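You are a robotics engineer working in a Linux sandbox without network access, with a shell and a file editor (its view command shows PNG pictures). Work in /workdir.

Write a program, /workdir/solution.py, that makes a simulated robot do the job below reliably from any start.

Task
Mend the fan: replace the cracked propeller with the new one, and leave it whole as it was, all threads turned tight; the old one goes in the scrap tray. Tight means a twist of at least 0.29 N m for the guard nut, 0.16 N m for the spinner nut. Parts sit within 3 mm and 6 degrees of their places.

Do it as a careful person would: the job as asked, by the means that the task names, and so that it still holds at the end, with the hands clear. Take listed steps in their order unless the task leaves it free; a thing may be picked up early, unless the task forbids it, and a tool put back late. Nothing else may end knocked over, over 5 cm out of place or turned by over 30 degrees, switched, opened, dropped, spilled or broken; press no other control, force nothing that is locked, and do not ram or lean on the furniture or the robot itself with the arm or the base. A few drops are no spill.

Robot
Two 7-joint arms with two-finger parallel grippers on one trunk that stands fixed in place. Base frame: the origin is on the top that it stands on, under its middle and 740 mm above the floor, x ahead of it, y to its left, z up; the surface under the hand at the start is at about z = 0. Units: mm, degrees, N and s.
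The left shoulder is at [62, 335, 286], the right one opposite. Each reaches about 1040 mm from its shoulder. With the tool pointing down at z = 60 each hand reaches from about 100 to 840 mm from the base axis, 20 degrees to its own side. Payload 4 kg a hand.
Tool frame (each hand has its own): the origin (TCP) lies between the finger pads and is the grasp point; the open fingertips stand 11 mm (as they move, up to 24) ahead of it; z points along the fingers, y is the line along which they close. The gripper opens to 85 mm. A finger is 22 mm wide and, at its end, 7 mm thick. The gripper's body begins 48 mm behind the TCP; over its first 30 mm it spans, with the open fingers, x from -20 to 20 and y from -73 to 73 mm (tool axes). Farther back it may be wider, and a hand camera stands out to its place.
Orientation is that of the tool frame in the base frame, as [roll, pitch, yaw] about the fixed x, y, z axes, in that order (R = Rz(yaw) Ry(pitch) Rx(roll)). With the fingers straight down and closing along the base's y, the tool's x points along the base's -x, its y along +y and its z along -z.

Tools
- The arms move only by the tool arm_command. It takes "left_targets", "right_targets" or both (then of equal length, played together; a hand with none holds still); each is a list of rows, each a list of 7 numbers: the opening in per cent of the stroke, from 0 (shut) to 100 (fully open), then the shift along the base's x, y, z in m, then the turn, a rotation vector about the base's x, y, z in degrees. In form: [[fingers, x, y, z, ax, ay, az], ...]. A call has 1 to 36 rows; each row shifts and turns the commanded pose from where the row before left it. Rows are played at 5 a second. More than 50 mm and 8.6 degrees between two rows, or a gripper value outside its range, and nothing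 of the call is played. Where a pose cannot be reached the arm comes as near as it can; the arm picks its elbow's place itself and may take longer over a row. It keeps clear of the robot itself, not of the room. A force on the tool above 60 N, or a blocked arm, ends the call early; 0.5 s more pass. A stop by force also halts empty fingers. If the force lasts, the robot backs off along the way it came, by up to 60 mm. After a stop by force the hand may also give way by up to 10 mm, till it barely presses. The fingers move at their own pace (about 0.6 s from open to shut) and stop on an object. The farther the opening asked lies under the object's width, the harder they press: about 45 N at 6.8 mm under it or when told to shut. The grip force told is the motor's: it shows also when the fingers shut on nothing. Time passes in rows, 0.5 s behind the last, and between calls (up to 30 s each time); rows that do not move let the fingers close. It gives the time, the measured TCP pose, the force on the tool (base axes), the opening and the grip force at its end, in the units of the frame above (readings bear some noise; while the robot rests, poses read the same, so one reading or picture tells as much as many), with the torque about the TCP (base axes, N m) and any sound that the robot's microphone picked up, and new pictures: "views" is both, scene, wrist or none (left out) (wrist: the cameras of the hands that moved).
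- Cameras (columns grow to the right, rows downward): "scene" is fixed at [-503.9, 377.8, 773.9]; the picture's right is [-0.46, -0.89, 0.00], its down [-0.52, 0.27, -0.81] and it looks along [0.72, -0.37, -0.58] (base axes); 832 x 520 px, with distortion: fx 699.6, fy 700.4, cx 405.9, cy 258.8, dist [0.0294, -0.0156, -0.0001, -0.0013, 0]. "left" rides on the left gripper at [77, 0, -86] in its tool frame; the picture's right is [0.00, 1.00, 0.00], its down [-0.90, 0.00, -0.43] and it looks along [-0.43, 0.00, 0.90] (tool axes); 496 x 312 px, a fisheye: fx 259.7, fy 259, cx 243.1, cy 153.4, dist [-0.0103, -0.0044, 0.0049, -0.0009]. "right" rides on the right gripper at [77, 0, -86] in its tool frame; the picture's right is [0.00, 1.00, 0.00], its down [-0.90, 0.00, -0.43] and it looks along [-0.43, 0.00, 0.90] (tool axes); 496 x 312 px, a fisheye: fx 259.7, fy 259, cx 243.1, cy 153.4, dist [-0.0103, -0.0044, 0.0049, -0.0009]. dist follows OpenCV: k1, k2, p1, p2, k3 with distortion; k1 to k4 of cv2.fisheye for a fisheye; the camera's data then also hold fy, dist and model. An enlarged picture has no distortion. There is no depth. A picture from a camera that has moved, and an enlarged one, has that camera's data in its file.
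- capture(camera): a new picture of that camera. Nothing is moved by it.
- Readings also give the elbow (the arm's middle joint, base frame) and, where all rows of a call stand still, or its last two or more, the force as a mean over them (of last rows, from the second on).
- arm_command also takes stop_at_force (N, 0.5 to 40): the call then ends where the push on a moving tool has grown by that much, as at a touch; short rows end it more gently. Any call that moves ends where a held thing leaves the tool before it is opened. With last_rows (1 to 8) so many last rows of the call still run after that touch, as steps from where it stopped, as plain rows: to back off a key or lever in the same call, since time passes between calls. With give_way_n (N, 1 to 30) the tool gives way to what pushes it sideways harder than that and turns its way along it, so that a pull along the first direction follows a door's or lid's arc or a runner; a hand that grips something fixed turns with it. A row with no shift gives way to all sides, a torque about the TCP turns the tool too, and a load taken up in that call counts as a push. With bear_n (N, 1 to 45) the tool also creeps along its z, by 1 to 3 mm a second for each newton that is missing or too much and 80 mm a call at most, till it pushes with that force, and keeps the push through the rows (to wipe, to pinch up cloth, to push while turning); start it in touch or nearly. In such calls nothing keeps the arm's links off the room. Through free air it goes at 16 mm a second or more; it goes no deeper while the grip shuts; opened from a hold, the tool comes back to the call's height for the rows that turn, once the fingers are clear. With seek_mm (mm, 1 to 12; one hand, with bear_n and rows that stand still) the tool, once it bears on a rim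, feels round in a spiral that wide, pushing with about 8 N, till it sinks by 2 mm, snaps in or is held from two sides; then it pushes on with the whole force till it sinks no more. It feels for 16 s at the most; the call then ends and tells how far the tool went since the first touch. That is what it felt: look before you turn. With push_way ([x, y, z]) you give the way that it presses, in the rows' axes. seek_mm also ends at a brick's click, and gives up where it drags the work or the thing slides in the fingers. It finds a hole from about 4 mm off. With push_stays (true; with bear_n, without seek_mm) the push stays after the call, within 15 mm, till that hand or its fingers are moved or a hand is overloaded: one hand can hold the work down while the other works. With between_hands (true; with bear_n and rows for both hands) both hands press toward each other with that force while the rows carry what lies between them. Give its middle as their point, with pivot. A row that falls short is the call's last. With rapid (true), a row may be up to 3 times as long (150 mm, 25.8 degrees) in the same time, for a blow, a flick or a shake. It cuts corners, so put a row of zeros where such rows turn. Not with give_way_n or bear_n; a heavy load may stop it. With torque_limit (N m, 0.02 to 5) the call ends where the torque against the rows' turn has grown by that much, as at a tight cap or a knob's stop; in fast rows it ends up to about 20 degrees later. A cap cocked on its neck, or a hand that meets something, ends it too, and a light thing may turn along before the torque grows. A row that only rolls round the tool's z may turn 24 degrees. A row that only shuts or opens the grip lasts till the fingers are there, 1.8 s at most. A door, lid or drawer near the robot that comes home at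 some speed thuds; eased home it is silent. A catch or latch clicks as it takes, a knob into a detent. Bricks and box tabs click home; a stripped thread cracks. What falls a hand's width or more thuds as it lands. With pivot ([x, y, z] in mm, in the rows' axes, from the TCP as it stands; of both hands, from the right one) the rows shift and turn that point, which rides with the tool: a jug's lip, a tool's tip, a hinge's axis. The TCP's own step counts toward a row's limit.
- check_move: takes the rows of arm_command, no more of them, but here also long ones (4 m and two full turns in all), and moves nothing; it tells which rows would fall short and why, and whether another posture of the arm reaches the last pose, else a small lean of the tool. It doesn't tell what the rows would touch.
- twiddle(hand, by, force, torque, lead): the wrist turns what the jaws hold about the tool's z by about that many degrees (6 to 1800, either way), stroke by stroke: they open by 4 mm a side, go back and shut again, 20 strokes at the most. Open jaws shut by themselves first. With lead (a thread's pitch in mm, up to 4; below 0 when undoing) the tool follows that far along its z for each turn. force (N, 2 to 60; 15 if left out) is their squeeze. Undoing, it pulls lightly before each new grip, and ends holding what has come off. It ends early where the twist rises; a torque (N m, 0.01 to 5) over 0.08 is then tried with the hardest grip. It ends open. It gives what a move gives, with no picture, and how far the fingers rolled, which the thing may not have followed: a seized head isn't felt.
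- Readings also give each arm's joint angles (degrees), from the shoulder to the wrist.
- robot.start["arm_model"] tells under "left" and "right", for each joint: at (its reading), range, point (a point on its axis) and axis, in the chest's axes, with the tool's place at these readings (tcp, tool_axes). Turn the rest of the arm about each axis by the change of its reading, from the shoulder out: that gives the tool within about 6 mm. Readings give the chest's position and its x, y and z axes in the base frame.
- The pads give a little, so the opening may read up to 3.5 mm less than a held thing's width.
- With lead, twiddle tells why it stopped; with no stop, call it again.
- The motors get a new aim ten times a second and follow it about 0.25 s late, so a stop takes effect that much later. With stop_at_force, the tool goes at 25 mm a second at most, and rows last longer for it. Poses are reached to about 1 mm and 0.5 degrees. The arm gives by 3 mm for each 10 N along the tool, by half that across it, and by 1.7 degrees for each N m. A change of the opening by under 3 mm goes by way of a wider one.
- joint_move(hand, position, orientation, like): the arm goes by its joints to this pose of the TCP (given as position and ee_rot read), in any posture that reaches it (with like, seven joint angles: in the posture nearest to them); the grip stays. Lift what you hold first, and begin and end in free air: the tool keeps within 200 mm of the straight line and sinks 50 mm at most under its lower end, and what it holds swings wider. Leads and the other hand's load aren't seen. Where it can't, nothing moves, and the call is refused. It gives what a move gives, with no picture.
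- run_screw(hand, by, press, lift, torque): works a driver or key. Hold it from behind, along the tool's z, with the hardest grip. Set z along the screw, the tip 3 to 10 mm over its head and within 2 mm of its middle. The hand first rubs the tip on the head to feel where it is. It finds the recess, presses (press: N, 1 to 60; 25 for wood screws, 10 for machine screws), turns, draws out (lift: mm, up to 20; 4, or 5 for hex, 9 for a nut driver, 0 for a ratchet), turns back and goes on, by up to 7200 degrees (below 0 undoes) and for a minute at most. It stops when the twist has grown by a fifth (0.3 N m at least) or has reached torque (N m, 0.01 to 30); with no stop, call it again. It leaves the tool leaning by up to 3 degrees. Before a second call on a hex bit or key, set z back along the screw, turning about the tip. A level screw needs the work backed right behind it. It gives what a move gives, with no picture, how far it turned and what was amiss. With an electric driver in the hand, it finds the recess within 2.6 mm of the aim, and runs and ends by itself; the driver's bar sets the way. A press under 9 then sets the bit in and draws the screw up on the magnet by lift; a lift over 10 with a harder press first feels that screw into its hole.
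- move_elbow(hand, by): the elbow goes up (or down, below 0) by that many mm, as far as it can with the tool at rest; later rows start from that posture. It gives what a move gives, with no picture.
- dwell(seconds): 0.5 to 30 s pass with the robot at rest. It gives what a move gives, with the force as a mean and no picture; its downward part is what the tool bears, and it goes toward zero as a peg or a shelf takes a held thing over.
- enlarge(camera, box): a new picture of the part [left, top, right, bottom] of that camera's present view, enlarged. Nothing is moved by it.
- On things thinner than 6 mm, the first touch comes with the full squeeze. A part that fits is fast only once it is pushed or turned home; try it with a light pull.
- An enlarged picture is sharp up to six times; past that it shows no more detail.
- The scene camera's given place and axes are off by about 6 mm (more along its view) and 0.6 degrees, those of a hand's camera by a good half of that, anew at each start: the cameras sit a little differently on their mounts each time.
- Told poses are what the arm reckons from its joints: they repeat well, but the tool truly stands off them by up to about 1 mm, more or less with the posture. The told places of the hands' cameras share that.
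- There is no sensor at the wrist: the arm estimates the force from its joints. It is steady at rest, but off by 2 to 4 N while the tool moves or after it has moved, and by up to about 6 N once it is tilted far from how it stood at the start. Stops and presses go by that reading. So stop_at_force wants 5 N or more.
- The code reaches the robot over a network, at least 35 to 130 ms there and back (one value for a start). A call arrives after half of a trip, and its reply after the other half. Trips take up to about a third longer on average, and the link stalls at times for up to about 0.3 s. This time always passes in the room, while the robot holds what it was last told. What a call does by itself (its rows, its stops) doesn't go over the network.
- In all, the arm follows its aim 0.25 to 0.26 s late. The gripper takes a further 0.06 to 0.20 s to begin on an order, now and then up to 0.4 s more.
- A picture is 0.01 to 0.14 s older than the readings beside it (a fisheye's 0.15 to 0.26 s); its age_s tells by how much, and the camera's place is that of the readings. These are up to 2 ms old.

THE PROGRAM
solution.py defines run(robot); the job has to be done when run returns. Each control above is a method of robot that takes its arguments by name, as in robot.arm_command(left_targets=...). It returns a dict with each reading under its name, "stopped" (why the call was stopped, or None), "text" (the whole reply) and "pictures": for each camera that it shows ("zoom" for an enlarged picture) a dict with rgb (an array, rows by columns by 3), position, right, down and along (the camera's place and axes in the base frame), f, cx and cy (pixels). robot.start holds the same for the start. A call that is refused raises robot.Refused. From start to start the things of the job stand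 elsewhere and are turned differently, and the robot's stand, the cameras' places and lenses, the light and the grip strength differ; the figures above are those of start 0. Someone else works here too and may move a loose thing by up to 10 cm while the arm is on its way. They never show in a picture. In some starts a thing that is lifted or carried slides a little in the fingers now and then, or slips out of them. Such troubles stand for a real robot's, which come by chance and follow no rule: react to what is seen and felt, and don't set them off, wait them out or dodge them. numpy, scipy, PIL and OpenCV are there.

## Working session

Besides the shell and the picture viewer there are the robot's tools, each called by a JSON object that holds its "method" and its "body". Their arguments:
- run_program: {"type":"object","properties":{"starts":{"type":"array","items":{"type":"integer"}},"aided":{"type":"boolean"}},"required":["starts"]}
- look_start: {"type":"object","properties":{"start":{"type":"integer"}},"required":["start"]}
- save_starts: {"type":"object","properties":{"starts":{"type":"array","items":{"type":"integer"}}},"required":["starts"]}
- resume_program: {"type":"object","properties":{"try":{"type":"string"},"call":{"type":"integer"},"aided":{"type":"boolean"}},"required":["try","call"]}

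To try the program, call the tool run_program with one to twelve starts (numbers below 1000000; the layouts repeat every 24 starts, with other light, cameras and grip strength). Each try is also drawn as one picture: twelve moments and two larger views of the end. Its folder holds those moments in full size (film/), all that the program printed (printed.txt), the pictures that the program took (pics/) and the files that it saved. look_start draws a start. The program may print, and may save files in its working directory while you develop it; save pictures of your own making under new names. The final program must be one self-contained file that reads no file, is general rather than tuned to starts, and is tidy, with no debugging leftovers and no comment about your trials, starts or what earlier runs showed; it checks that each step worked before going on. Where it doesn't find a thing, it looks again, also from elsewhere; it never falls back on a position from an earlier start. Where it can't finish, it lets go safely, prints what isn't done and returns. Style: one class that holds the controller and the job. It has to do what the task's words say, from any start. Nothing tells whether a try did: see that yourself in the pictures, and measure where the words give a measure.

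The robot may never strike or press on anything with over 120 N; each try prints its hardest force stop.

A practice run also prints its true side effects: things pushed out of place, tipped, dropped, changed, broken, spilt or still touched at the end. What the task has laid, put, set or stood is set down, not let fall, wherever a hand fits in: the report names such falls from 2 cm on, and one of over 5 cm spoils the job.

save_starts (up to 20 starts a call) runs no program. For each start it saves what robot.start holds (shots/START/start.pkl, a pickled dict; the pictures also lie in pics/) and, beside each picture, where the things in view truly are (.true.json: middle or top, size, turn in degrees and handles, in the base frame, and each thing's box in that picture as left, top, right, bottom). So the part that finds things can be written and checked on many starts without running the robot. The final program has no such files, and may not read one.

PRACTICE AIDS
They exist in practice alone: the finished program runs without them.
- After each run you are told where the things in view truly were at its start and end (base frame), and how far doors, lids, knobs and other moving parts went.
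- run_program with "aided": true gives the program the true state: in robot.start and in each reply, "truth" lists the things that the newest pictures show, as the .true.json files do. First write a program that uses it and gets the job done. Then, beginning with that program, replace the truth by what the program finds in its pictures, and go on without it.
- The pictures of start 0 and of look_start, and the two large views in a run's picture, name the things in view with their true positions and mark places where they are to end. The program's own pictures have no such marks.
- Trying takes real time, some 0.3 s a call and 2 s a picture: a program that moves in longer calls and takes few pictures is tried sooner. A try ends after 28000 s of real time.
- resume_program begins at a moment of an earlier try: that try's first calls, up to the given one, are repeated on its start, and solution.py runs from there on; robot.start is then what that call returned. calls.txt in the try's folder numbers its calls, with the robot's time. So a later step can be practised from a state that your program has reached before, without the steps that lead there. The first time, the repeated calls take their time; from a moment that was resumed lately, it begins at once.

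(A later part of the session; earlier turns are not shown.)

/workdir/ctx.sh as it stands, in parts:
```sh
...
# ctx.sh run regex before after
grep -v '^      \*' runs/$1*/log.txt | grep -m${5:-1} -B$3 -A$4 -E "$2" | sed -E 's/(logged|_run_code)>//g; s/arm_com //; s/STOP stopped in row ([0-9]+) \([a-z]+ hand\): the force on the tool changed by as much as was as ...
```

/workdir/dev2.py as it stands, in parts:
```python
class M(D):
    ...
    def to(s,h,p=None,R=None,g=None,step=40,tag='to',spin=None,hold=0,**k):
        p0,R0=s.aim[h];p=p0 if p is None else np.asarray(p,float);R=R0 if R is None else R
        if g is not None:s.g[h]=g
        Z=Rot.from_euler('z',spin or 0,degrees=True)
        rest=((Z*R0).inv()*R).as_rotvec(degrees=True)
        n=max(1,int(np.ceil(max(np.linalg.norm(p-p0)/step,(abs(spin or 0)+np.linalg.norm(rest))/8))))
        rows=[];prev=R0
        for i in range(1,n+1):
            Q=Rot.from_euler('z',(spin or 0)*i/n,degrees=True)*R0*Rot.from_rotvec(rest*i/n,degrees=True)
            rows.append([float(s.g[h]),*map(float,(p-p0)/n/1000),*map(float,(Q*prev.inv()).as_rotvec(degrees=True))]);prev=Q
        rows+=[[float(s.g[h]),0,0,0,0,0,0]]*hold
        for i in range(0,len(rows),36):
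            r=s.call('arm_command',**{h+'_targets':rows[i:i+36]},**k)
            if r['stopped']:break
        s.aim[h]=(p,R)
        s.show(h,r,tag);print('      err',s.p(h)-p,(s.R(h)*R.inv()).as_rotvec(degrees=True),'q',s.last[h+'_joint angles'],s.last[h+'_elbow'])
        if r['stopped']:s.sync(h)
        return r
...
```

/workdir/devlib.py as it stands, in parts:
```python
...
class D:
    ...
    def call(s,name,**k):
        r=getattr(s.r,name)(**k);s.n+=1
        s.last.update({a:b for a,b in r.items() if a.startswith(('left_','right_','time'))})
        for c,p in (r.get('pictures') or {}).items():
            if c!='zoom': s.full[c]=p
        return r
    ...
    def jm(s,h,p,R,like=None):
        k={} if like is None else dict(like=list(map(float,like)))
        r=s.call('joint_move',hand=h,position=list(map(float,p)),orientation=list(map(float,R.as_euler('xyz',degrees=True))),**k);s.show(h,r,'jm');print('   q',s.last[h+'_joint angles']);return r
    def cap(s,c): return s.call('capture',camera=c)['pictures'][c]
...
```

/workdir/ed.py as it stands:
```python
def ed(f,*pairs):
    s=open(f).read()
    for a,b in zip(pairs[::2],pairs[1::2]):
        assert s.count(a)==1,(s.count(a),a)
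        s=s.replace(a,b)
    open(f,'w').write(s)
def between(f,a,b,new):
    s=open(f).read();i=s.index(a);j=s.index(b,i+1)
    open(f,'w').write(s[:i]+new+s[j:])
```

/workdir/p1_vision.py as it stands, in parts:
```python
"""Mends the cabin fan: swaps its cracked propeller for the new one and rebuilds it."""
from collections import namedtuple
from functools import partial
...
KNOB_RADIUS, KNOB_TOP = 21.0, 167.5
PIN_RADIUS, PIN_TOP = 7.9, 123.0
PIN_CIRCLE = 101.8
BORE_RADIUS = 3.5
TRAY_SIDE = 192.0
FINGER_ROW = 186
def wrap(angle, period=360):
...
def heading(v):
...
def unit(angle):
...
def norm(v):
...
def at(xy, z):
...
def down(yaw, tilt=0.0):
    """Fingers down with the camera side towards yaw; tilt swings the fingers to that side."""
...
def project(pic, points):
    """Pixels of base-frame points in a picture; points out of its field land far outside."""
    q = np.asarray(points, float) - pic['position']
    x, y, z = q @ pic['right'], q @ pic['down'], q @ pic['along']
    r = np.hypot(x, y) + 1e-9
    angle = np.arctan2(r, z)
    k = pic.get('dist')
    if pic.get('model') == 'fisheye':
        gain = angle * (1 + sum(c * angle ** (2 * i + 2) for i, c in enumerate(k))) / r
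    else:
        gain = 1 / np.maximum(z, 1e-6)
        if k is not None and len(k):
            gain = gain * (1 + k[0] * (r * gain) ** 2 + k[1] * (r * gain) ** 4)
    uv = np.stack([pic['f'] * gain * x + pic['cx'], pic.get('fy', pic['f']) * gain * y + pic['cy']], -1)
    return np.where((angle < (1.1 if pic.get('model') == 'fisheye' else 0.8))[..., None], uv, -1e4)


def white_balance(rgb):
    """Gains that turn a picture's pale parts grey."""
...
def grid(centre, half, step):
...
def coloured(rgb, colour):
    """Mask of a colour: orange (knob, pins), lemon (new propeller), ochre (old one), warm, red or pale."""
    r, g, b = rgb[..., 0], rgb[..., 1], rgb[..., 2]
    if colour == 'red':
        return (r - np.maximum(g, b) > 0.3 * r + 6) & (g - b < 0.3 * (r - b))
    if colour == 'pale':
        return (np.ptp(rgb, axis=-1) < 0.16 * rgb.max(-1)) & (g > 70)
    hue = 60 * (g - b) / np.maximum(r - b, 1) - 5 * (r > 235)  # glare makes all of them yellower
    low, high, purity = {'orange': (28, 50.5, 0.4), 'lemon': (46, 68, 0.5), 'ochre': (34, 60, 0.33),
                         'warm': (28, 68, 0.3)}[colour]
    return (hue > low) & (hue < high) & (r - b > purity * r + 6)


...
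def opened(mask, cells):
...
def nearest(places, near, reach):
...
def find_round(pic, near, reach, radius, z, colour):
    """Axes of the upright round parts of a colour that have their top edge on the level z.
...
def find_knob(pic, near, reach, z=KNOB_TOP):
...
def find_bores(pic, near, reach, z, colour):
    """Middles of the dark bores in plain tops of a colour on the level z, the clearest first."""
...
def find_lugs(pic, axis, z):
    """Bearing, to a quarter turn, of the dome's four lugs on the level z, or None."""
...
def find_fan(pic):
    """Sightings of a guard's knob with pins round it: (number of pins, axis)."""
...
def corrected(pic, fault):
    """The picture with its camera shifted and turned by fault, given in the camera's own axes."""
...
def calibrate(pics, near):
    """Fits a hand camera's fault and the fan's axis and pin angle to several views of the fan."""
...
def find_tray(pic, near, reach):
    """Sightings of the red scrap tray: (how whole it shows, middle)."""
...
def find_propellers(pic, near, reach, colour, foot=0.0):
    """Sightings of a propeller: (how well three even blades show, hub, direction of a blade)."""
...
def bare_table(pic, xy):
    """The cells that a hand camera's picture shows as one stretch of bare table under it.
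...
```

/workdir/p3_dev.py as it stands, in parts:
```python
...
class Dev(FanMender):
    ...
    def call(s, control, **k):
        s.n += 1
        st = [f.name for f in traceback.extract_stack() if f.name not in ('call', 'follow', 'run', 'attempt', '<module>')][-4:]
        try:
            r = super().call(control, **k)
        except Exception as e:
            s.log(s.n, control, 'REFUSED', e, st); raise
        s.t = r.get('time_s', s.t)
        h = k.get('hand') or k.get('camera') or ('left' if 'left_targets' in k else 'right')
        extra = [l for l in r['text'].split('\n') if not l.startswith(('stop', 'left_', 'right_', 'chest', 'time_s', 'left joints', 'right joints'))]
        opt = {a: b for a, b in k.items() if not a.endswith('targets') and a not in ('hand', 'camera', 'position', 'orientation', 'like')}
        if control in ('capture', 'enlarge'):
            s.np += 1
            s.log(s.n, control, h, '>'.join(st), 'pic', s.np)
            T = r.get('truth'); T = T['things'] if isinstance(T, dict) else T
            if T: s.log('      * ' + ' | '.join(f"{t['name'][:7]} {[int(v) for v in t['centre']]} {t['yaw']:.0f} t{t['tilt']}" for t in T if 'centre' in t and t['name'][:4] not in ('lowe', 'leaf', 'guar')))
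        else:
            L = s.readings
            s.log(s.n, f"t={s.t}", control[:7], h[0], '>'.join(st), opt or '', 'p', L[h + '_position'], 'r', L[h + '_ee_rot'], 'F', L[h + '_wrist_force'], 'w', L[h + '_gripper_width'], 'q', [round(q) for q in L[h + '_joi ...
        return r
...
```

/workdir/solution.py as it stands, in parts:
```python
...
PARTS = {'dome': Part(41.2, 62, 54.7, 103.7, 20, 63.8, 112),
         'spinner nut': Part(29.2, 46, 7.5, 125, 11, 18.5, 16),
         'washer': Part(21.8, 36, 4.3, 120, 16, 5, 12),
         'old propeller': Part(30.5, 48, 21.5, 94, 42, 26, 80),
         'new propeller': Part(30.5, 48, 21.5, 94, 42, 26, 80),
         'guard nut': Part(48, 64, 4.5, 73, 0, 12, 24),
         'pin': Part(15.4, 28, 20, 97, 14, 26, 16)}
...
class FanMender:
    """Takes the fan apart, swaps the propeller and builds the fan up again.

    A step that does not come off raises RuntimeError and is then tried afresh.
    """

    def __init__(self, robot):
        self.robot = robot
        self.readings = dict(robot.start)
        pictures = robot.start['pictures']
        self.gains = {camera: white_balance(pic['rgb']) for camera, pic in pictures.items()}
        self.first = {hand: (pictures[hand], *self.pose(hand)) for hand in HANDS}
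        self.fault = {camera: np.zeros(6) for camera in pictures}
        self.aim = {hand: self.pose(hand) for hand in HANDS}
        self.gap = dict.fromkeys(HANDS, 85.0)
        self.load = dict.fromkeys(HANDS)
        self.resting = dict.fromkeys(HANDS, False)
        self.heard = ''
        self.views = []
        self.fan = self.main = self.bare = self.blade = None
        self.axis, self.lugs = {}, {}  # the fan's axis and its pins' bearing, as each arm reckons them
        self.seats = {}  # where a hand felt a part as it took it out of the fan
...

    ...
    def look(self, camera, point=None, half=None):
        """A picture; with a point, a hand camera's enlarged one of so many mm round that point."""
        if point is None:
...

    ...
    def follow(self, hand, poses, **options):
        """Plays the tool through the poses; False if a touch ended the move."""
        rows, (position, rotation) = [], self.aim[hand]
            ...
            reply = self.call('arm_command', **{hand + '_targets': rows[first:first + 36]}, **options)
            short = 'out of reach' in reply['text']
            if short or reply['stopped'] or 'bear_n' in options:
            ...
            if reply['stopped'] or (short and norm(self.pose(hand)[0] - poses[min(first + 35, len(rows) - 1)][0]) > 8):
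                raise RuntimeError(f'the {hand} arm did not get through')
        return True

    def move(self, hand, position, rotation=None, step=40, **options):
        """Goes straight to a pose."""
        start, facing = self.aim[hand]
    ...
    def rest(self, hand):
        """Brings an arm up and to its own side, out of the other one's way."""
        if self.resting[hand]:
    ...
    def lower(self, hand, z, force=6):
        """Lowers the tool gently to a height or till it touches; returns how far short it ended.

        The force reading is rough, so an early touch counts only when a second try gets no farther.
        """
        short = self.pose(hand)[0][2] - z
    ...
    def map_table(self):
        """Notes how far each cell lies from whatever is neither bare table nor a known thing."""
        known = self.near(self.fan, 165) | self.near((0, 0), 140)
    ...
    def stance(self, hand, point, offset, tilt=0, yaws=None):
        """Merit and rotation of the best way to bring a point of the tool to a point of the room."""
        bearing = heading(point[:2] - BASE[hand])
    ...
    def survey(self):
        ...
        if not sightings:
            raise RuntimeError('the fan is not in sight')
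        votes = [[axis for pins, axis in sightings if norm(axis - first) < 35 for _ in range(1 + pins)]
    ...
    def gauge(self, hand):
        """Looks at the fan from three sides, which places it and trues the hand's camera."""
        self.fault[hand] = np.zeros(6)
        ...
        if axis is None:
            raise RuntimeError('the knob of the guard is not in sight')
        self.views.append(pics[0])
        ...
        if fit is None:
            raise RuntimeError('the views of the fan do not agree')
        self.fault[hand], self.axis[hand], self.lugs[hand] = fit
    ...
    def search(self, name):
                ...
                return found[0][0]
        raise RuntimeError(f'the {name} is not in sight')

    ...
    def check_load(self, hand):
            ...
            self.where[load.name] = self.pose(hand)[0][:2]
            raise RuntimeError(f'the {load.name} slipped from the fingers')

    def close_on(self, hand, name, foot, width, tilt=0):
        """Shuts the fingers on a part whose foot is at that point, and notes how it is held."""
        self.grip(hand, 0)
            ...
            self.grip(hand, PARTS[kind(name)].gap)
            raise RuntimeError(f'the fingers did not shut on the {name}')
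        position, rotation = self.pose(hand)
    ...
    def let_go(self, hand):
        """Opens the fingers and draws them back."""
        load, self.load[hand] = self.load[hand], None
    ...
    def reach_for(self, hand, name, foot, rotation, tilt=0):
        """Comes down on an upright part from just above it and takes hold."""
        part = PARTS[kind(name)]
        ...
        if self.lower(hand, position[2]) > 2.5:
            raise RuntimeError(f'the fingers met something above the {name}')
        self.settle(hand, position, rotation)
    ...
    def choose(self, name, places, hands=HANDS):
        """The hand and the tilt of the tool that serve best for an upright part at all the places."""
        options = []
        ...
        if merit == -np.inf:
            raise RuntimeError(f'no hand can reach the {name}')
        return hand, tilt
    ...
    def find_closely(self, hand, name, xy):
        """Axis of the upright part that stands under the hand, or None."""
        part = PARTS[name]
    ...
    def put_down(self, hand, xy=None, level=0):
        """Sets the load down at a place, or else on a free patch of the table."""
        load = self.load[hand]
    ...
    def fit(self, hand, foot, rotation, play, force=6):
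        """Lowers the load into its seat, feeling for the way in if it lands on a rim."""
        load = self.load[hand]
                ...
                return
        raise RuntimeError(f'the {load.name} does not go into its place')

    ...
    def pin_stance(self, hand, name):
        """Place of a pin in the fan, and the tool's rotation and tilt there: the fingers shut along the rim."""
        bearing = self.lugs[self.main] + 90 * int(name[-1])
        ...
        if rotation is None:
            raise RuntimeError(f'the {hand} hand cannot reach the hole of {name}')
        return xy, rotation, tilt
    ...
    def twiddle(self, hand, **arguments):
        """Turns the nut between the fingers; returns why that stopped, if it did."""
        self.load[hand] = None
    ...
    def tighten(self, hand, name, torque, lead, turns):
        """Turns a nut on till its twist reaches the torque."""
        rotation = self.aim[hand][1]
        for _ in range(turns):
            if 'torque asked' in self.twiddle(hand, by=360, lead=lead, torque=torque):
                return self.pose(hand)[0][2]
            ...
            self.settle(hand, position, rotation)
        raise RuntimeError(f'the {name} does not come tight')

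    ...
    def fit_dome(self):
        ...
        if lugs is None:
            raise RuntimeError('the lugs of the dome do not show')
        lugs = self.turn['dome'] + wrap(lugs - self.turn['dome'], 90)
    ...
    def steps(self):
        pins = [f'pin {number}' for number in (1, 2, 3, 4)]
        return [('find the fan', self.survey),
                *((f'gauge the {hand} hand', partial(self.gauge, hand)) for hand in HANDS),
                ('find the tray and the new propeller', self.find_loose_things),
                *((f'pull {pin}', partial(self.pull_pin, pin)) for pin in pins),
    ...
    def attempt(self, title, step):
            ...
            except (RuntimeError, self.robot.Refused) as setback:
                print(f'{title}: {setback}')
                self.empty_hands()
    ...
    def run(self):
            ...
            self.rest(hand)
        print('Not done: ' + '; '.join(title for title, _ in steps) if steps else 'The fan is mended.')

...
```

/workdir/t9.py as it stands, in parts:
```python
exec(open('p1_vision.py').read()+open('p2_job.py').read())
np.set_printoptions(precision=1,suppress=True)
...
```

View /workdir/v/c.png

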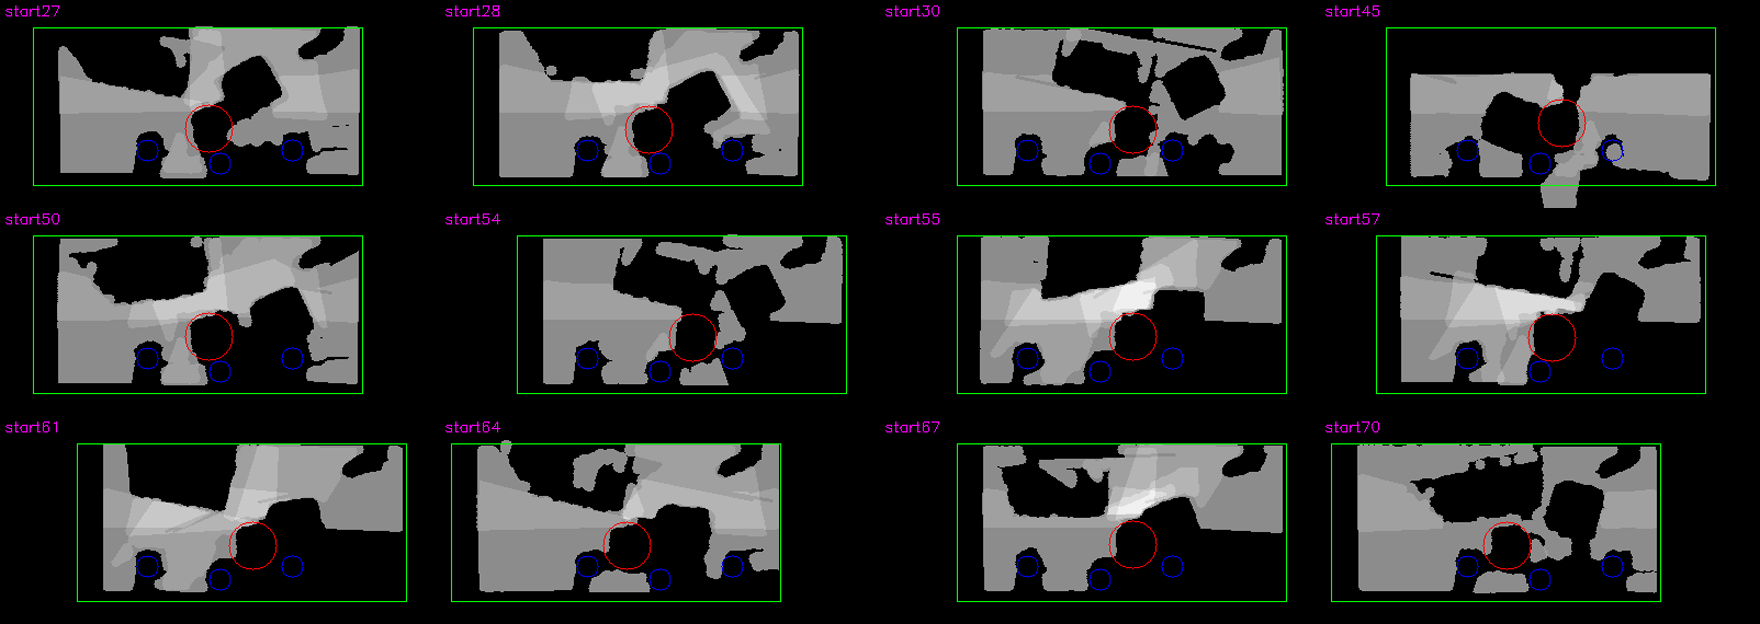

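```bash
cd /workdir && grep -v '^      \*' runs/022_start50/log.txt | sed -n '/push pin 1/,$p' | grep -E "load pin|'stop_at_force': 18|seek" | sed -E 's/(logged|_run_code)>//g; s/arm_com . [a-z_>]+//; s/q \[[^]]*\]//; s/STOP stopped in row ([0-9]+) \([a-z]+ hand\): the force on the tool changed by as much as was asked[^[]*/TOUCH\1 /' | cut -c1-190; grep -E 'head_under' runs/022_start57/log.txt | cut -c1-100 | tail -6 | awk '{print $NF}' | xargs; grep -E 'push_pin>look' runs/022_start57/log.txt runs/022_start61/log.txt | awk '{print $NF}' | xargs; python3 mont.py v/c.png 6 300 runs/022_start57/look01[45].png runs/022_start57/look0{30,31}.png runs/022_start61/look0{26,27}.png
```

```text
   load pin 1 [ 2.02 -0.   25.29] foot [194.52 562.35   0.  ]
   load pin 1 [ 0.52  0.   41.99] foot [382.16  -1.81 352.91]
348 t=1061.1  {'stop_at_force': 18} p [231.6, 122.6, 140.0] r [-179.8, -0.2, 45.4] F [0.7, -0.1, 8.2] w 15.7   
349 t=1062.8  {'bear_n': 22, 'seek_mm': 6} p [232.1, 122.9, 138.6] r [-179.9, -0.1, 45.4] F [1.3, 0.2, 1.5] w 15.7  STOP stopped in row 2 (right hand): it sank and bears again, or is held fr
350 t=1063.8  {'stop_at_force': 18} p [232.1, 122.9, 138.6] r [-179.9, -0.1, 45.4] F [0.9, -1.0, 5.2] w 15.7   
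   load pin 2 [ 2.45 -0.   24.99] foot [ 91.14 592.75   0.  ]
   load pin 2 [ 0.24  0.   42.77] foot [381.24  -0.06 351.37]
385 t=1129.6  {'stop_at_force': 18} p [88.5, 122.1, 140.5] r [180.0, 0.1, 135.2] F [0.1, -3.6, 10.3] w 15.7   
   load pin 3 [ 2.22 -0.   25.3 ] foot [264.57 619.02   0.  ]
   load pin 3 [ 0.05 -0.   42.25] foot [381.21  -0.36 351.39]
421 t=1191.0  {'stop_at_force': 18} p [87.2, -21.3, 140.2] r [179.6, -0.1, 45.6] F [0.5, -1.8, 9.7] w 15.7   
13 14 15 16 17 18
30 31 33 34 36 37 39 40 26 27 29 30 32 33 35 36
```

View /workdir/v/c.png

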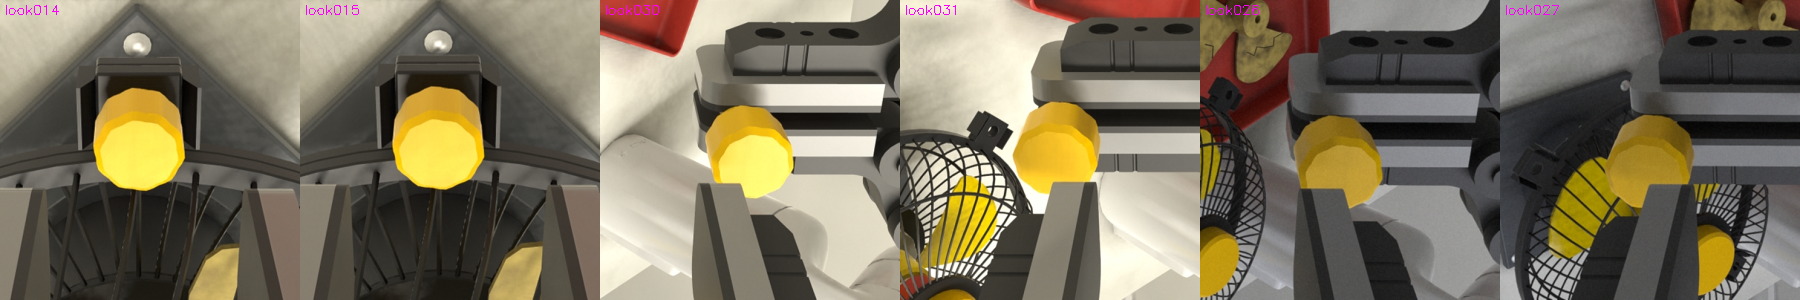

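```bash
cd /workdir && cp p2_job.py p2_v2.py && cat > p2_job.py <<'E'


HANDS = ('left', 'right')
OTHER = {'left': 'right', 'right': 'left'}
SIDE = {'left': 1, 'right': -1}
BASE = {hand: np.array([60.0, 330.0 * SIDE[hand]]) for hand in HANDS}
SHOULDER_Z, WRIST, FINGERTIP = 286.0, 309.5, 23.3
UP = np.array([0.0, 0.0, 1.0])
BITE = np.array([0.0, 0.0, 20.0])  # the point between the fingertips, in the tool frame
TALL = 275.0  # nothing that stands on the table is higher
# Balls round the fingers, hand, camera and wrist: x, y, z in the tool frame, and radius.
HAND_BALLS = np.array([(0, 20, 0, 14), (0, -20, 0, 14), (0, 45, -50, 22), (0, -45, -50, 22), (80, 25, -95, 28),
                       (80, -25, -95, 28), (0, 0, -125, 50), (0, 0, -210, 56), (0, 0, -300, 56)], float)
# Obstacles are upright drums: x, y, radius, bottom and top. These are the robot's own mast and posts.
POSTS = [(0, 0, 25, 0, 2000), (0, 0, 70, 0, 100), *((*xy, 55, 0, 480) for xy in BASE.values())]
TABLE = grid((0, 0), 1000, 5.0)

# width: between the pads; gap: the opening on the way; bite: where the fingertips hold it, over its
# foot; seat: the foot's height in the fan; entry: how far over the seat it begins to go on; play: how
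# far over the seat it may seem to end; mark: height of the bore or edge that is looked for; top: its
# whole height; radius: the room that it needs.
Part = namedtuple('Part', 'width gap bite seat entry play mark top radius')
PARTS = {'dome': Part(41.2, 62, 54.7, 103.7, 20, 2.5, 63.8, 64, 112),
         'nut': Part(29.2, 46, 7.5, 125, 11, 8.5, 12, 19, 16),
         'washer': Part(21.8, 36, 4.3, 120, 16, 7, 5, 5, 12),
         'propeller': Part(30.5, 48, 21.5, 94, 42, 8, 26, 26, 80),
         'guard nut': Part(48, 64, 4.5, 73, 0, 0, 12, 12, 24),
         'pin': Part(15.4, 28, 20, 97, 14, 0, 26, 28, 12)}
PINS = ['pin 1', 'pin 2', 'pin 3', 'pin 4']
WHOLE_FAN = ['new propeller', 'washer', 'spinner nut', 'dome', *PINS]
COLOURS = {'old propeller': 'ochre', 'new propeller': 'lemon'}
SHANK_WIDTH, LYING_PIN = 5.6, np.array([2.0, 0.0, 25.3])
MEETING = np.array([380.0, 0.0, 350.0])
TRAY_FLOOR = 4.0
THREADS = {'guard nut': (1.5, 0.37), 'spinner nut': (1.0, 0.23)}  # pitch and the torque to reach
TRIES, MOST_STEPS = 6, 90


def kind(name):
    return name if name in PARTS else next(word for word in name.split() if word in PARTS)


def part(name):
    return PARTS[kind(name)]


def yaw_of(rotation):
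    return heading(rotation.apply((0, 1, 0))) + 90


class FanMender:
    """Takes the fan apart, swaps the propeller and builds the fan up again.

    Each step is chosen from what is known of the parts. One that does not come off raises
    RuntimeError, after which the next step is chosen afresh.
    """

    def __init__(self, robot):
        self.robot = robot
        self.readings = dict(robot.start)
        pictures = robot.start['pictures']
        self.gains = {camera: white_balance(pic['rgb']) for camera, pic in pictures.items()}
        self.first = {hand: (pictures[hand], *self.pose(hand)) for hand in HANDS}
        self.fault = {camera: np.zeros(6) for camera in pictures}
        self.aim = {hand: self.pose(hand) for hand in HANDS}
        self.gap = dict.fromkeys(HANDS, 85.0)
        self.load = dict.fromkeys(HANDS)
        self.resting = dict.fromkeys(HANDS, False)
        self.heard = ''
        self.views = []
        self.fan = self.main = self.bare = self.room = None
        self.axis, self.lugs = {}, {}  # the fan's axis and its pins' bearing, as each arm reckons them
        self.seats = {}  # where a hand felt a part as it took it out of the fan
        self.bias = {}  # how far off a hand's camera saw a part that the hand had just set down
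        self.built = ['old propeller', *WHOLE_FAN[1:]]  # what is on the fan, from the bottom up
        self.where = {}  # last known places of the other things
        self.turn = {}  # and their bearings
        self.astray = []  # parts that are not known to stand upright in the open
        self.buried = []  # those of them that lie in the guard, under the propeller
        self.tight = []
        self.scrapped = self.inspected = False
        self.setbacks = Counter()

    # Readings and pictures

    def call(self, control, **arguments):
        reply = getattr(self.robot, control)(**arguments)
        self.readings.update({key: value for key, value in reply.items() if key.startswith(HANDS)})
        self.heard += ' '.join(line for line in reply['text'].splitlines() if line.startswith('heard'))
        return reply

    def pose(self, hand):
        return (np.array(self.readings[hand + '_position'], float),
                Rot.from_euler('xyz', self.readings[hand + '_ee_rot'], degrees=True))

    def width(self, hand):
        return self.readings[hand + '_gripper_width']

    def look(self, camera, point=None, half=None):
        """A picture; with a point, a hand camera's enlarged one of so many mm round that point."""
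        if point is None:
            pic = self.call('capture', camera=camera)['pictures'][camera]
        else:
            lens, position, rotation = self.first[camera]
            now, turned = self.pose(camera)
            seen_first = position + (rotation * turned.inv()).apply(point - now)
            size = np.array(lens['rgb'].shape[1::-1])
            span = np.clip(lens['f'] * half / norm(seen_first - lens['position']), 42, size[1] / 2 - 1)
            middle = np.clip(project(corrected(lens, self.fault[camera]), seen_first), span, size - span)
            box = [int(edge) for edge in (*(middle - span), *(middle + span))]
            pic = self.call('enlarge', camera=camera, box=box)['pictures']['zoom']
        return corrected({**pic, 'gains': self.gains[camera]}, self.fault[camera])

    # Motion

    def follow(self, hand, poses, **options):
        """Plays the tool through the poses; False if a touch ended the move."""
        rows, (position, rotation) = [], self.aim[hand]
        for ahead, turned in poses:
            rows.append([self.gap[hand] / 0.85, *((ahead - position) / 1000).tolist(),
                         *(turned * rotation.inv()).as_rotvec(degrees=True).tolist()])
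            position, rotation = ahead, turned
        self.resting[hand] = False
        for first in range(0, len(rows), 36):
            reply = self.call('arm_command', **{hand + '_targets': rows[first:first + 36]}, **options)
            self.aim[hand] = poses[:first + 36][-1]
            short = 'out of reach' in reply['text']
            missed = short and norm(self.pose(hand)[0] - self.aim[hand][0]) > 8
            if short or reply['stopped'] or 'bear_n' in options:
                self.aim[hand] = self.pose(hand)
            self.check_load(hand)
            if missed or (reply['stopped'] and not options):
                raise RuntimeError(f'the {hand} arm did not get through')
            if reply['stopped']:
                return False
        return True

    def move(self, hand, position, rotation=None, step=40, **options):
        """Goes straight to a pose."""
        start, facing = self.aim[hand]
        turn = np.zeros(3) if rotation is None else (facing.inv() * rotation).as_rotvec(degrees=True)
        count = int(max(norm(position - start) / step, norm(turn) / 8)) + 1
        shares = [*np.arange(1, count + 1) / count, 1]
        return self.follow(hand, [(start + share * (position - start),
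                                   facing * Rot.from_rotvec(share * turn, degrees=True))
                                  for share in shares], **options)

    def settle(self, hand, position, rotation):
        """Goes to a pose and steers out most of what the measured pose then lacks of it."""
        if norm(position - self.aim[hand][0]) > 2:
            self.move(hand, position, rotation, step=20)
        for slack in (0.7, 1.0):
            now, facing = self.pose(hand)
            shift, turn = position - now, (rotation * facing.inv()).as_rotvec(degrees=True)
            if norm(shift) > slack or norm(turn) > slack:
                self.move(hand, self.aim[hand][0] + 0.7 * shift,
                          Rot.from_rotvec(0.7 * turn, degrees=True) * self.aim[hand][1])

    def grip(self, hand, gap):
        self.gap[hand] = gap
        self.follow(hand, [self.aim[hand]] * 2)

    def route(self, hand, position, rotation, step=46):
        """Poses that lead round the robot's posts to a pose, turning the wrist the way it has room for."""
        start, facing = self.aim[hand]
        ends = [(heading(p[:2] - BASE[hand]), norm(p[:2] - BASE[hand]), p[2]) for p in (start, position)]
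        change = np.subtract(ends[1], ends[0])
        twist = -SIDE[hand] * self.readings[hand + '_joint angles'][6]
        spin = change[0] + wrap(yaw_of(rotation) - ends[1][0]) - twist
        spin += wrap(yaw_of(rotation) - yaw_of(facing) - spin)
        rest = ((Rot.from_euler('z', spin, degrees=True) * facing).inv() * rotation).as_rotvec(degrees=True)

        def place(share):
            bearing, radius, z = ends[0] + share * change
            chord = unit(min(abs(change[0]), 120) / 2)[0] / unit(min(abs(change[0]), 120) * (share - 0.5))[0]
            xy = BASE[hand] + max(chord * radius, min(radius, 280)) * unit(bearing)
            for post in (np.zeros(2), BASE[OTHER[hand]]):
                berth = min((1 - share) * norm(start[:2] - post) + share * norm(position[:2] - post), 210)
                xy = post + (xy - post) * max(berth / norm(xy - post), 1)
            return at(xy, z)

        pace = 50 * np.linalg.norm(np.diff([place(share) for share in np.linspace(0, 1, 51)], axis=0), axis=1).max()
        count = int(max(pace / step, (abs(spin) + norm(rest)) / 8)) + 1
        return [(place(share), Rot.from_euler('z', share * spin, degrees=True) * facing
                 * Rot.from_rotvec(share * rest, degrees=True)) for share in [*np.arange(1, count + 1) / count, 1]]

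    def swing(self, hand, position, rotation):
        self.follow(hand, self.route(hand, position, rotation))

    def cruise(self, hand):
        """The height at which a hand and its load pass over everything."""
        load = self.load[hand]
        return TALL + 15 + max(FINGERTIP + 10, load.foot[2] if load else 0)

    def rise(self, hand):
        position = self.aim[hand][0]
        if position[2] < self.cruise(hand) - 3:
            self.move(hand, at(position, self.cruise(hand)))

    def fly(self, hand, position, rotation):
        """Takes the tool over the things on the way to a pose in free air, no higher than it has to."""
        self.rest(OTHER[hand])
        poses = [self.aim[hand], *self.route(hand, at(position, self.aim[hand][0][2]), rotation, 30)]
        floor = maximum_filter([self.floor(hand, *pose) for pose in poses], 3, mode='nearest')
        floor[0], floor[-1] = max(floor[0], poses[0][0][2]), max(floor[-1], position[2])
        rows = np.arange(len(poses))
        heights = (floor - 35 * abs(rows - rows[:, None])).max(1)
        if heights[0] > poses[0][0][2] + 1:
            self.move(hand, at(poses[0][0], heights[0]))
        self.follow(hand, [(at(place, z), turned) for (place, turned), z in zip(poses[1:], heights[1:])])
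        if heights[-1] > position[2] + 1:
            self.move(hand, position)

    def rest(self, hand):
        """Brings an arm up and to its own side, out of the other one's way."""
        if self.resting[hand]:
            return
        crowded = self.fan is not None and norm(self.fan - BASE[hand]) < 320
        bearing = 30 * SIDE[hand] * crowded
        position, rotation = at(BASE[hand] + 280 * unit(bearing), 430), down(bearing)
        self.rise(hand)
        self.swing(hand, position, rotation)
        if abs(self.readings[hand + '_joint angles'][2]) > 35 and not self.load[hand]:
            self.call('joint_move', hand=hand, position=position.tolist(),
                      orientation=rotation.as_euler('xyz', degrees=True).tolist(),
                      like=[-bearing, -4.5, 0, 88.4, 0, 96, 0])
            self.aim[hand] = self.pose(hand)
        self.resting[hand] = True

    def lower(self, hand, z, force=6):
        """Lowers the tool gently to a height or till it touches; returns how far short it ended.

        The force reading is rough, so an early touch counts only when a second try gets no farther.
        """
        short = self.pose(hand)[0][2] - z
        for _ in range(3):
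            free = self.move(hand, self.aim[hand][0] - short * UP, step=5, stop_at_force=force)
            before, short = short, self.pose(hand)[0][2] - z
            if free or short < 4.5 or short > before - 0.7:
                break
        return short

    # Room for the hands

    def distance_from(self, taken):
        return cv2.distanceTransform((~taken).astype(np.uint8), cv2.DIST_L2, 5) * 5

    def near(self, xy, radius):
        return np.linalg.norm(TABLE - xy, axis=2) < radius

    def map_table(self):
        """Notes how far each cell lies from whatever is neither bare table nor a known thing."""
        known = self.near(self.fan, 165) | self.near((0, 0), 140)
        for xy in (*BASE.values(), *self.where.values()):
            known |= self.near(xy, 150)
        self.room = self.distance_from(opened(~(self.bare | known), 3))

    def room_at(self, points):
        columns, rows = np.round((points[:, :2] - TABLE[0, 0]) / 5).astype(int).clip(0, len(TABLE) - 1).T
        return self.room[rows, columns]

    def drums(self):
        """The fan as it is built now and the things that stand about, as obstacles."""
        fan = [(78, 0, 90), (111, 88, 126), *([(84, 0, 144), (24, 0, 169)] if 'dome' in self.built else [(16, 0, 146)])]
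        held = [load.name for load in self.load.values() if load]
        return np.array([(*self.fan, *drum) for drum in fan]
                        + [(*xy, 135, 0, 32) if name == 'tray' else (*xy, part(name).radius, 0, part(name).top + 4)
                           for name, xy in self.where.items() if name not in held])

    def floor(self, hand, position, rotation):
        """The lowest height at which the tool and its load may pass that place."""
        load = self.load[hand]
        offsets, radii = rotation.apply(HAND_BALLS[:, :3]), HAND_BALLS[:, 3]
        undersides, margin = offsets[:, 2] - radii, 45
        if load:
            offsets, radii = np.vstack([offsets, rotation.apply(load.foot)]), np.append(radii, part(load.name).radius)
            undersides, margin = np.append(undersides, offsets[-1, 2]), 15
        points, drums = position + offsets, self.drums()
        over = np.linalg.norm(points[:, None, :2] - drums[:, :2], axis=2) < drums[:, 2] + radii[:, None] + margin
        tops = np.maximum((over * drums[:, 4]).max(1), TALL * (self.room_at(points) < radii + 10))
        wrist = rotation.apply((0, 0, -WRIST))
        folded = SHOULDER_Z - wrist[2] + np.sqrt(max(260 ** 2 - norm((position + wrist)[:2] - BASE[hand]) ** 2, 0))
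        return max((np.maximum(tops, 15) + margin - undersides).max(), folded * (folded > SHOULDER_Z - wrist[2]))

    def clearance(self, position, rotation):
        """The least gap between the hand and anything but what lies between its fingertips."""
        balls, bite = position + rotation.apply(HAND_BALLS[:, :3]), position + rotation.apply(BITE)
        drums = np.array(POSTS + [drum for drum in self.drums()
                                  if norm(bite[:2] - drum[:2]) > drum[2] or not drum[3] - 12 < bite[2] < drum[4] + 5])
        gaps = np.max([np.linalg.norm(balls[:, None, :2] - drums[:, :2], axis=2) - drums[:, 2],
                       balls[:, 2:] - drums[:, 4], drums[:, 3] - balls[:, 2:]], axis=0).min(1)
        gaps = np.minimum(gaps, np.maximum(self.room_at(balls), balls[:, 2] - TALL))
        gaps[2:] = np.minimum(gaps[2:], balls[2:, 2])
        return (gaps - HAND_BALLS[:, 3]).min()

    def stance(self, hand, point, offset=BITE, tilt=0, yaws=None):
        """Merit and rotation of the best way to bring a point of the tool to a point of the room."""
        bearing = heading(point[:2] - BASE[hand])
        best = (-np.inf, None)
        for yaw in bearing + np.arange(-120, 121, 15) if yaws is None else yaws:
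            rotation = down(yaw, tilt)
            position = point - rotation.apply(offset)
            wrist = position - rotation.apply((0, 0, WRIST)) - at(BASE[hand], SHOULDER_Z)
            twist = abs(wrap(yaw - bearing))
            if twist < 150 and abs(bearing) < 135 and norm(wrist) > 249 and norm(wrist + 150 * UP) < 724:
                gap = self.clearance(position, rotation)
                best = max(best, (min(gap, 30, 3 * gap) - twist / 12, rotation), key=lambda option: option[0])
        return best

    def free_spot(self, hand, name, near, tilt=0):
        """Merit and place of the best patch of bare table for a part: roomy, handy and not far."""
        taken = ~self.bare | self.near(self.fan, 125)
        for other, xy in self.where.items():
            if other != name:
                taken |= self.near(xy, 150 if other == 'tray' else part(other).radius)
        room = np.minimum(self.distance_from(taken) - part(name).radius, self.room - 45)
        handy = (room > 5) & (TABLE[..., 0] > 110)
        for user in {hand, self.main if name in PINS else hand}:
            handy &= self.near(BASE[user], 640) & ~self.near(BASE[user], 265)
        merit = np.where(handy, np.minimum(room, 45) - np.linalg.norm(TABLE - near, axis=2) / 7, -np.inf)
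        for _ in range(25):
            best = np.unravel_index(merit.argmax(), merit.shape)
            if merit[best] > -np.inf and self.stance(hand, at(TABLE[best], part(name).bite), tilt=tilt)[0] > 0:
                return merit[best], TABLE[best]
            merit[self.near(TABLE[best], 30)] = -np.inf
        return -np.inf, None

    # Looking round

    def survey(self):
        """Finds the fan and the bare table."""
        for hand in HANDS:
            self.rest(hand)
        self.views = [self.look('scene')]
        self.bare = np.zeros(TABLE.shape[:2], bool)
        tries = self.setbacks['find the fan']
        for hand in HANDS:
            for tilt in (16, -12):
                self.move(hand, self.aim[hand][0], down(-SIDE[hand] * 20 * tries, tilt))
                self.views.append(self.look(hand))
                self.bare |= bare_table(self.views[-1], TABLE)
        sightings = [sighting for view in self.views for sighting in find_fan(view)]
        if not sightings:
            raise RuntimeError('the fan is not in sight')
        votes = [[axis for pins, axis in sightings if norm(axis - first) < 35 for _ in range(1 + pins)]
                 for _, first in sightings]
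        self.fan = np.median(max(votes, key=len), axis=0)
        self.main = max(HANDS, key=lambda hand: norm(self.fan - BASE[hand]))
        self.map_table()

    def gauge(self, hand):
        """Looks at the fan from three sides, which places it and trues the hand's camera."""
        bearing = heading(self.fan - BASE[hand]) + 7 * self.setbacks[f'gauge the {hand} hand']
        self.gap[hand] = 85
        self.fly(hand, at(self.fan, 330), down(bearing))
        pics = [self.look(hand)]
        axis = find_knob(pics[0], self.fan, 60)
        if axis is None:
            raise RuntimeError('the knob of the guard is not in sight')
        self.views.append(pics[0])
        self.bare |= bare_table(pics[0], TABLE)
        self.move(hand, at(axis, 225))
        for side in (-1, 1):
            rotation = self.stance(hand, at(axis, 205), yaws=bearing + side * np.array([50, 65, 80]))[1]
            self.swing(hand, at(axis, 225), rotation)
            pics.append(self.look(hand))
        fit = calibrate(pics, axis)
        if fit is None:
            raise RuntimeError('the views of the fan do not agree')
        self.fault[hand], self.axis[hand], self.lugs[hand] = fit
        self.fan = self.axis[hand]

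    def find_loose_things(self):
        for name in ('tray', 'new propeller'):
            found = [xy for view in self.views for xy in self.sightings(view, name, np.array((200, 0)), 750)]
            self.where[name] = (min(found, key=lambda xy: sum(norm(xy - other) for other in found))
                                if found else self.search(name, self.fan))
        self.map_table()

    def lookouts(self, first, half):
        """Pictures from above a place, and then from above the rest of the table: (place, picture)."""
        places = [self.fan + 170 * unit(bearing) for bearing in range(-120, 121, 60)]
        places += [BASE[hand] + radius * unit(bearing * SIDE[hand]) for hand in HANDS
                   for radius, bearing in ((220, 0), (430, 0), (440, -40), (240, 65), (420, 35), (200, -100))]
        for xy in [first, *sorted(places, key=lambda xy: norm(xy - first))]:
            hands = [hand for hand in HANDS if not self.load[hand]]
            hand = min(hands, key=lambda hand: abs(norm(xy - BASE[hand]) - 400))
            bearing = heading(xy - BASE[hand])
            posts = [BASE[hand] + radius * unit(bearing)
                     for radius in np.arange(np.clip(norm(xy - BASE[hand]) - 30, 200, 560), 199, -20)]
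            posts = [post for post in posts if self.clearance(at(post, 200), down(bearing)) > 0]
            if posts:
                self.gap[hand] = 85
                self.fly(hand, at(posts[0], 330), down(bearing, 6))
                yield xy, self.look(hand, at(xy, 0), half)

    def sightings(self, pic, name, near, reach, level=0):
        """Places at which a picture shows a thing upright on a level, the nearest first."""
        z = level + (0 if name == 'tray' else part(name).mark)
        if name == 'tray':
            found = [xy for quality, xy in find_tray(pic, near, reach) if quality > 0.88]
        elif name in COLOURS and reach > 50:
            found = [xy for quality, xy, _ in find_propellers(pic, near, reach, COLOURS[name], level) if quality > 0.6]
        elif name in (*COLOURS, 'washer'):
            found = find_bores(pic, near, reach, z, 'pale' if name == 'washer' else 'warm')
        elif name == 'dome':
            found = find_round(pic, near, reach, KNOB_RADIUS, z, 'orange')
        elif name == 'spinner nut':
            found = find_round(pic, near, reach, NUT_RADIUS, z, 'red')
        else:
            others = [xy for other, xy in self.where.items() if other != name and other in PINS]
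            found = [xy for xy in find_round(pic, near, reach, PIN_RADIUS, z, 'orange')
                     if nearest(others, xy, 10) is None]
        return sorted((xy for xy in found if norm(xy - near) <= reach), key=lambda xy: norm(xy - near))

    def search(self, name, first):
        """Place of the tray or of a propeller that lies flat."""
        for xy, pic in self.lookouts(first, 300):
            for found in self.sightings(pic, name, xy, 350):
                return found
        raise RuntimeError(f'the {name} is not in sight')

    def find_closely(self, hand, name, xy, level=0, reach=25):
        """Axis of the upright part that stands under the hand, or None."""
        pic = self.look(hand, at(xy, level + part(name).mark), 45)
        return next(iter(self.sightings(pic, name, xy, reach, level)), None)

    # Holding things

    def check_load(self, hand):
        load = self.load[hand]
        if load and self.width(hand) < 2:
            self.release(hand)
            self.astray.append(load.name)
            raise RuntimeError(f'the {load.name} slipped from the fingers')

    def close_on(self, hand, name, foot, width, tilt=0):
        """Shuts the fingers on a part whose foot is at that point, and notes how it is held."""
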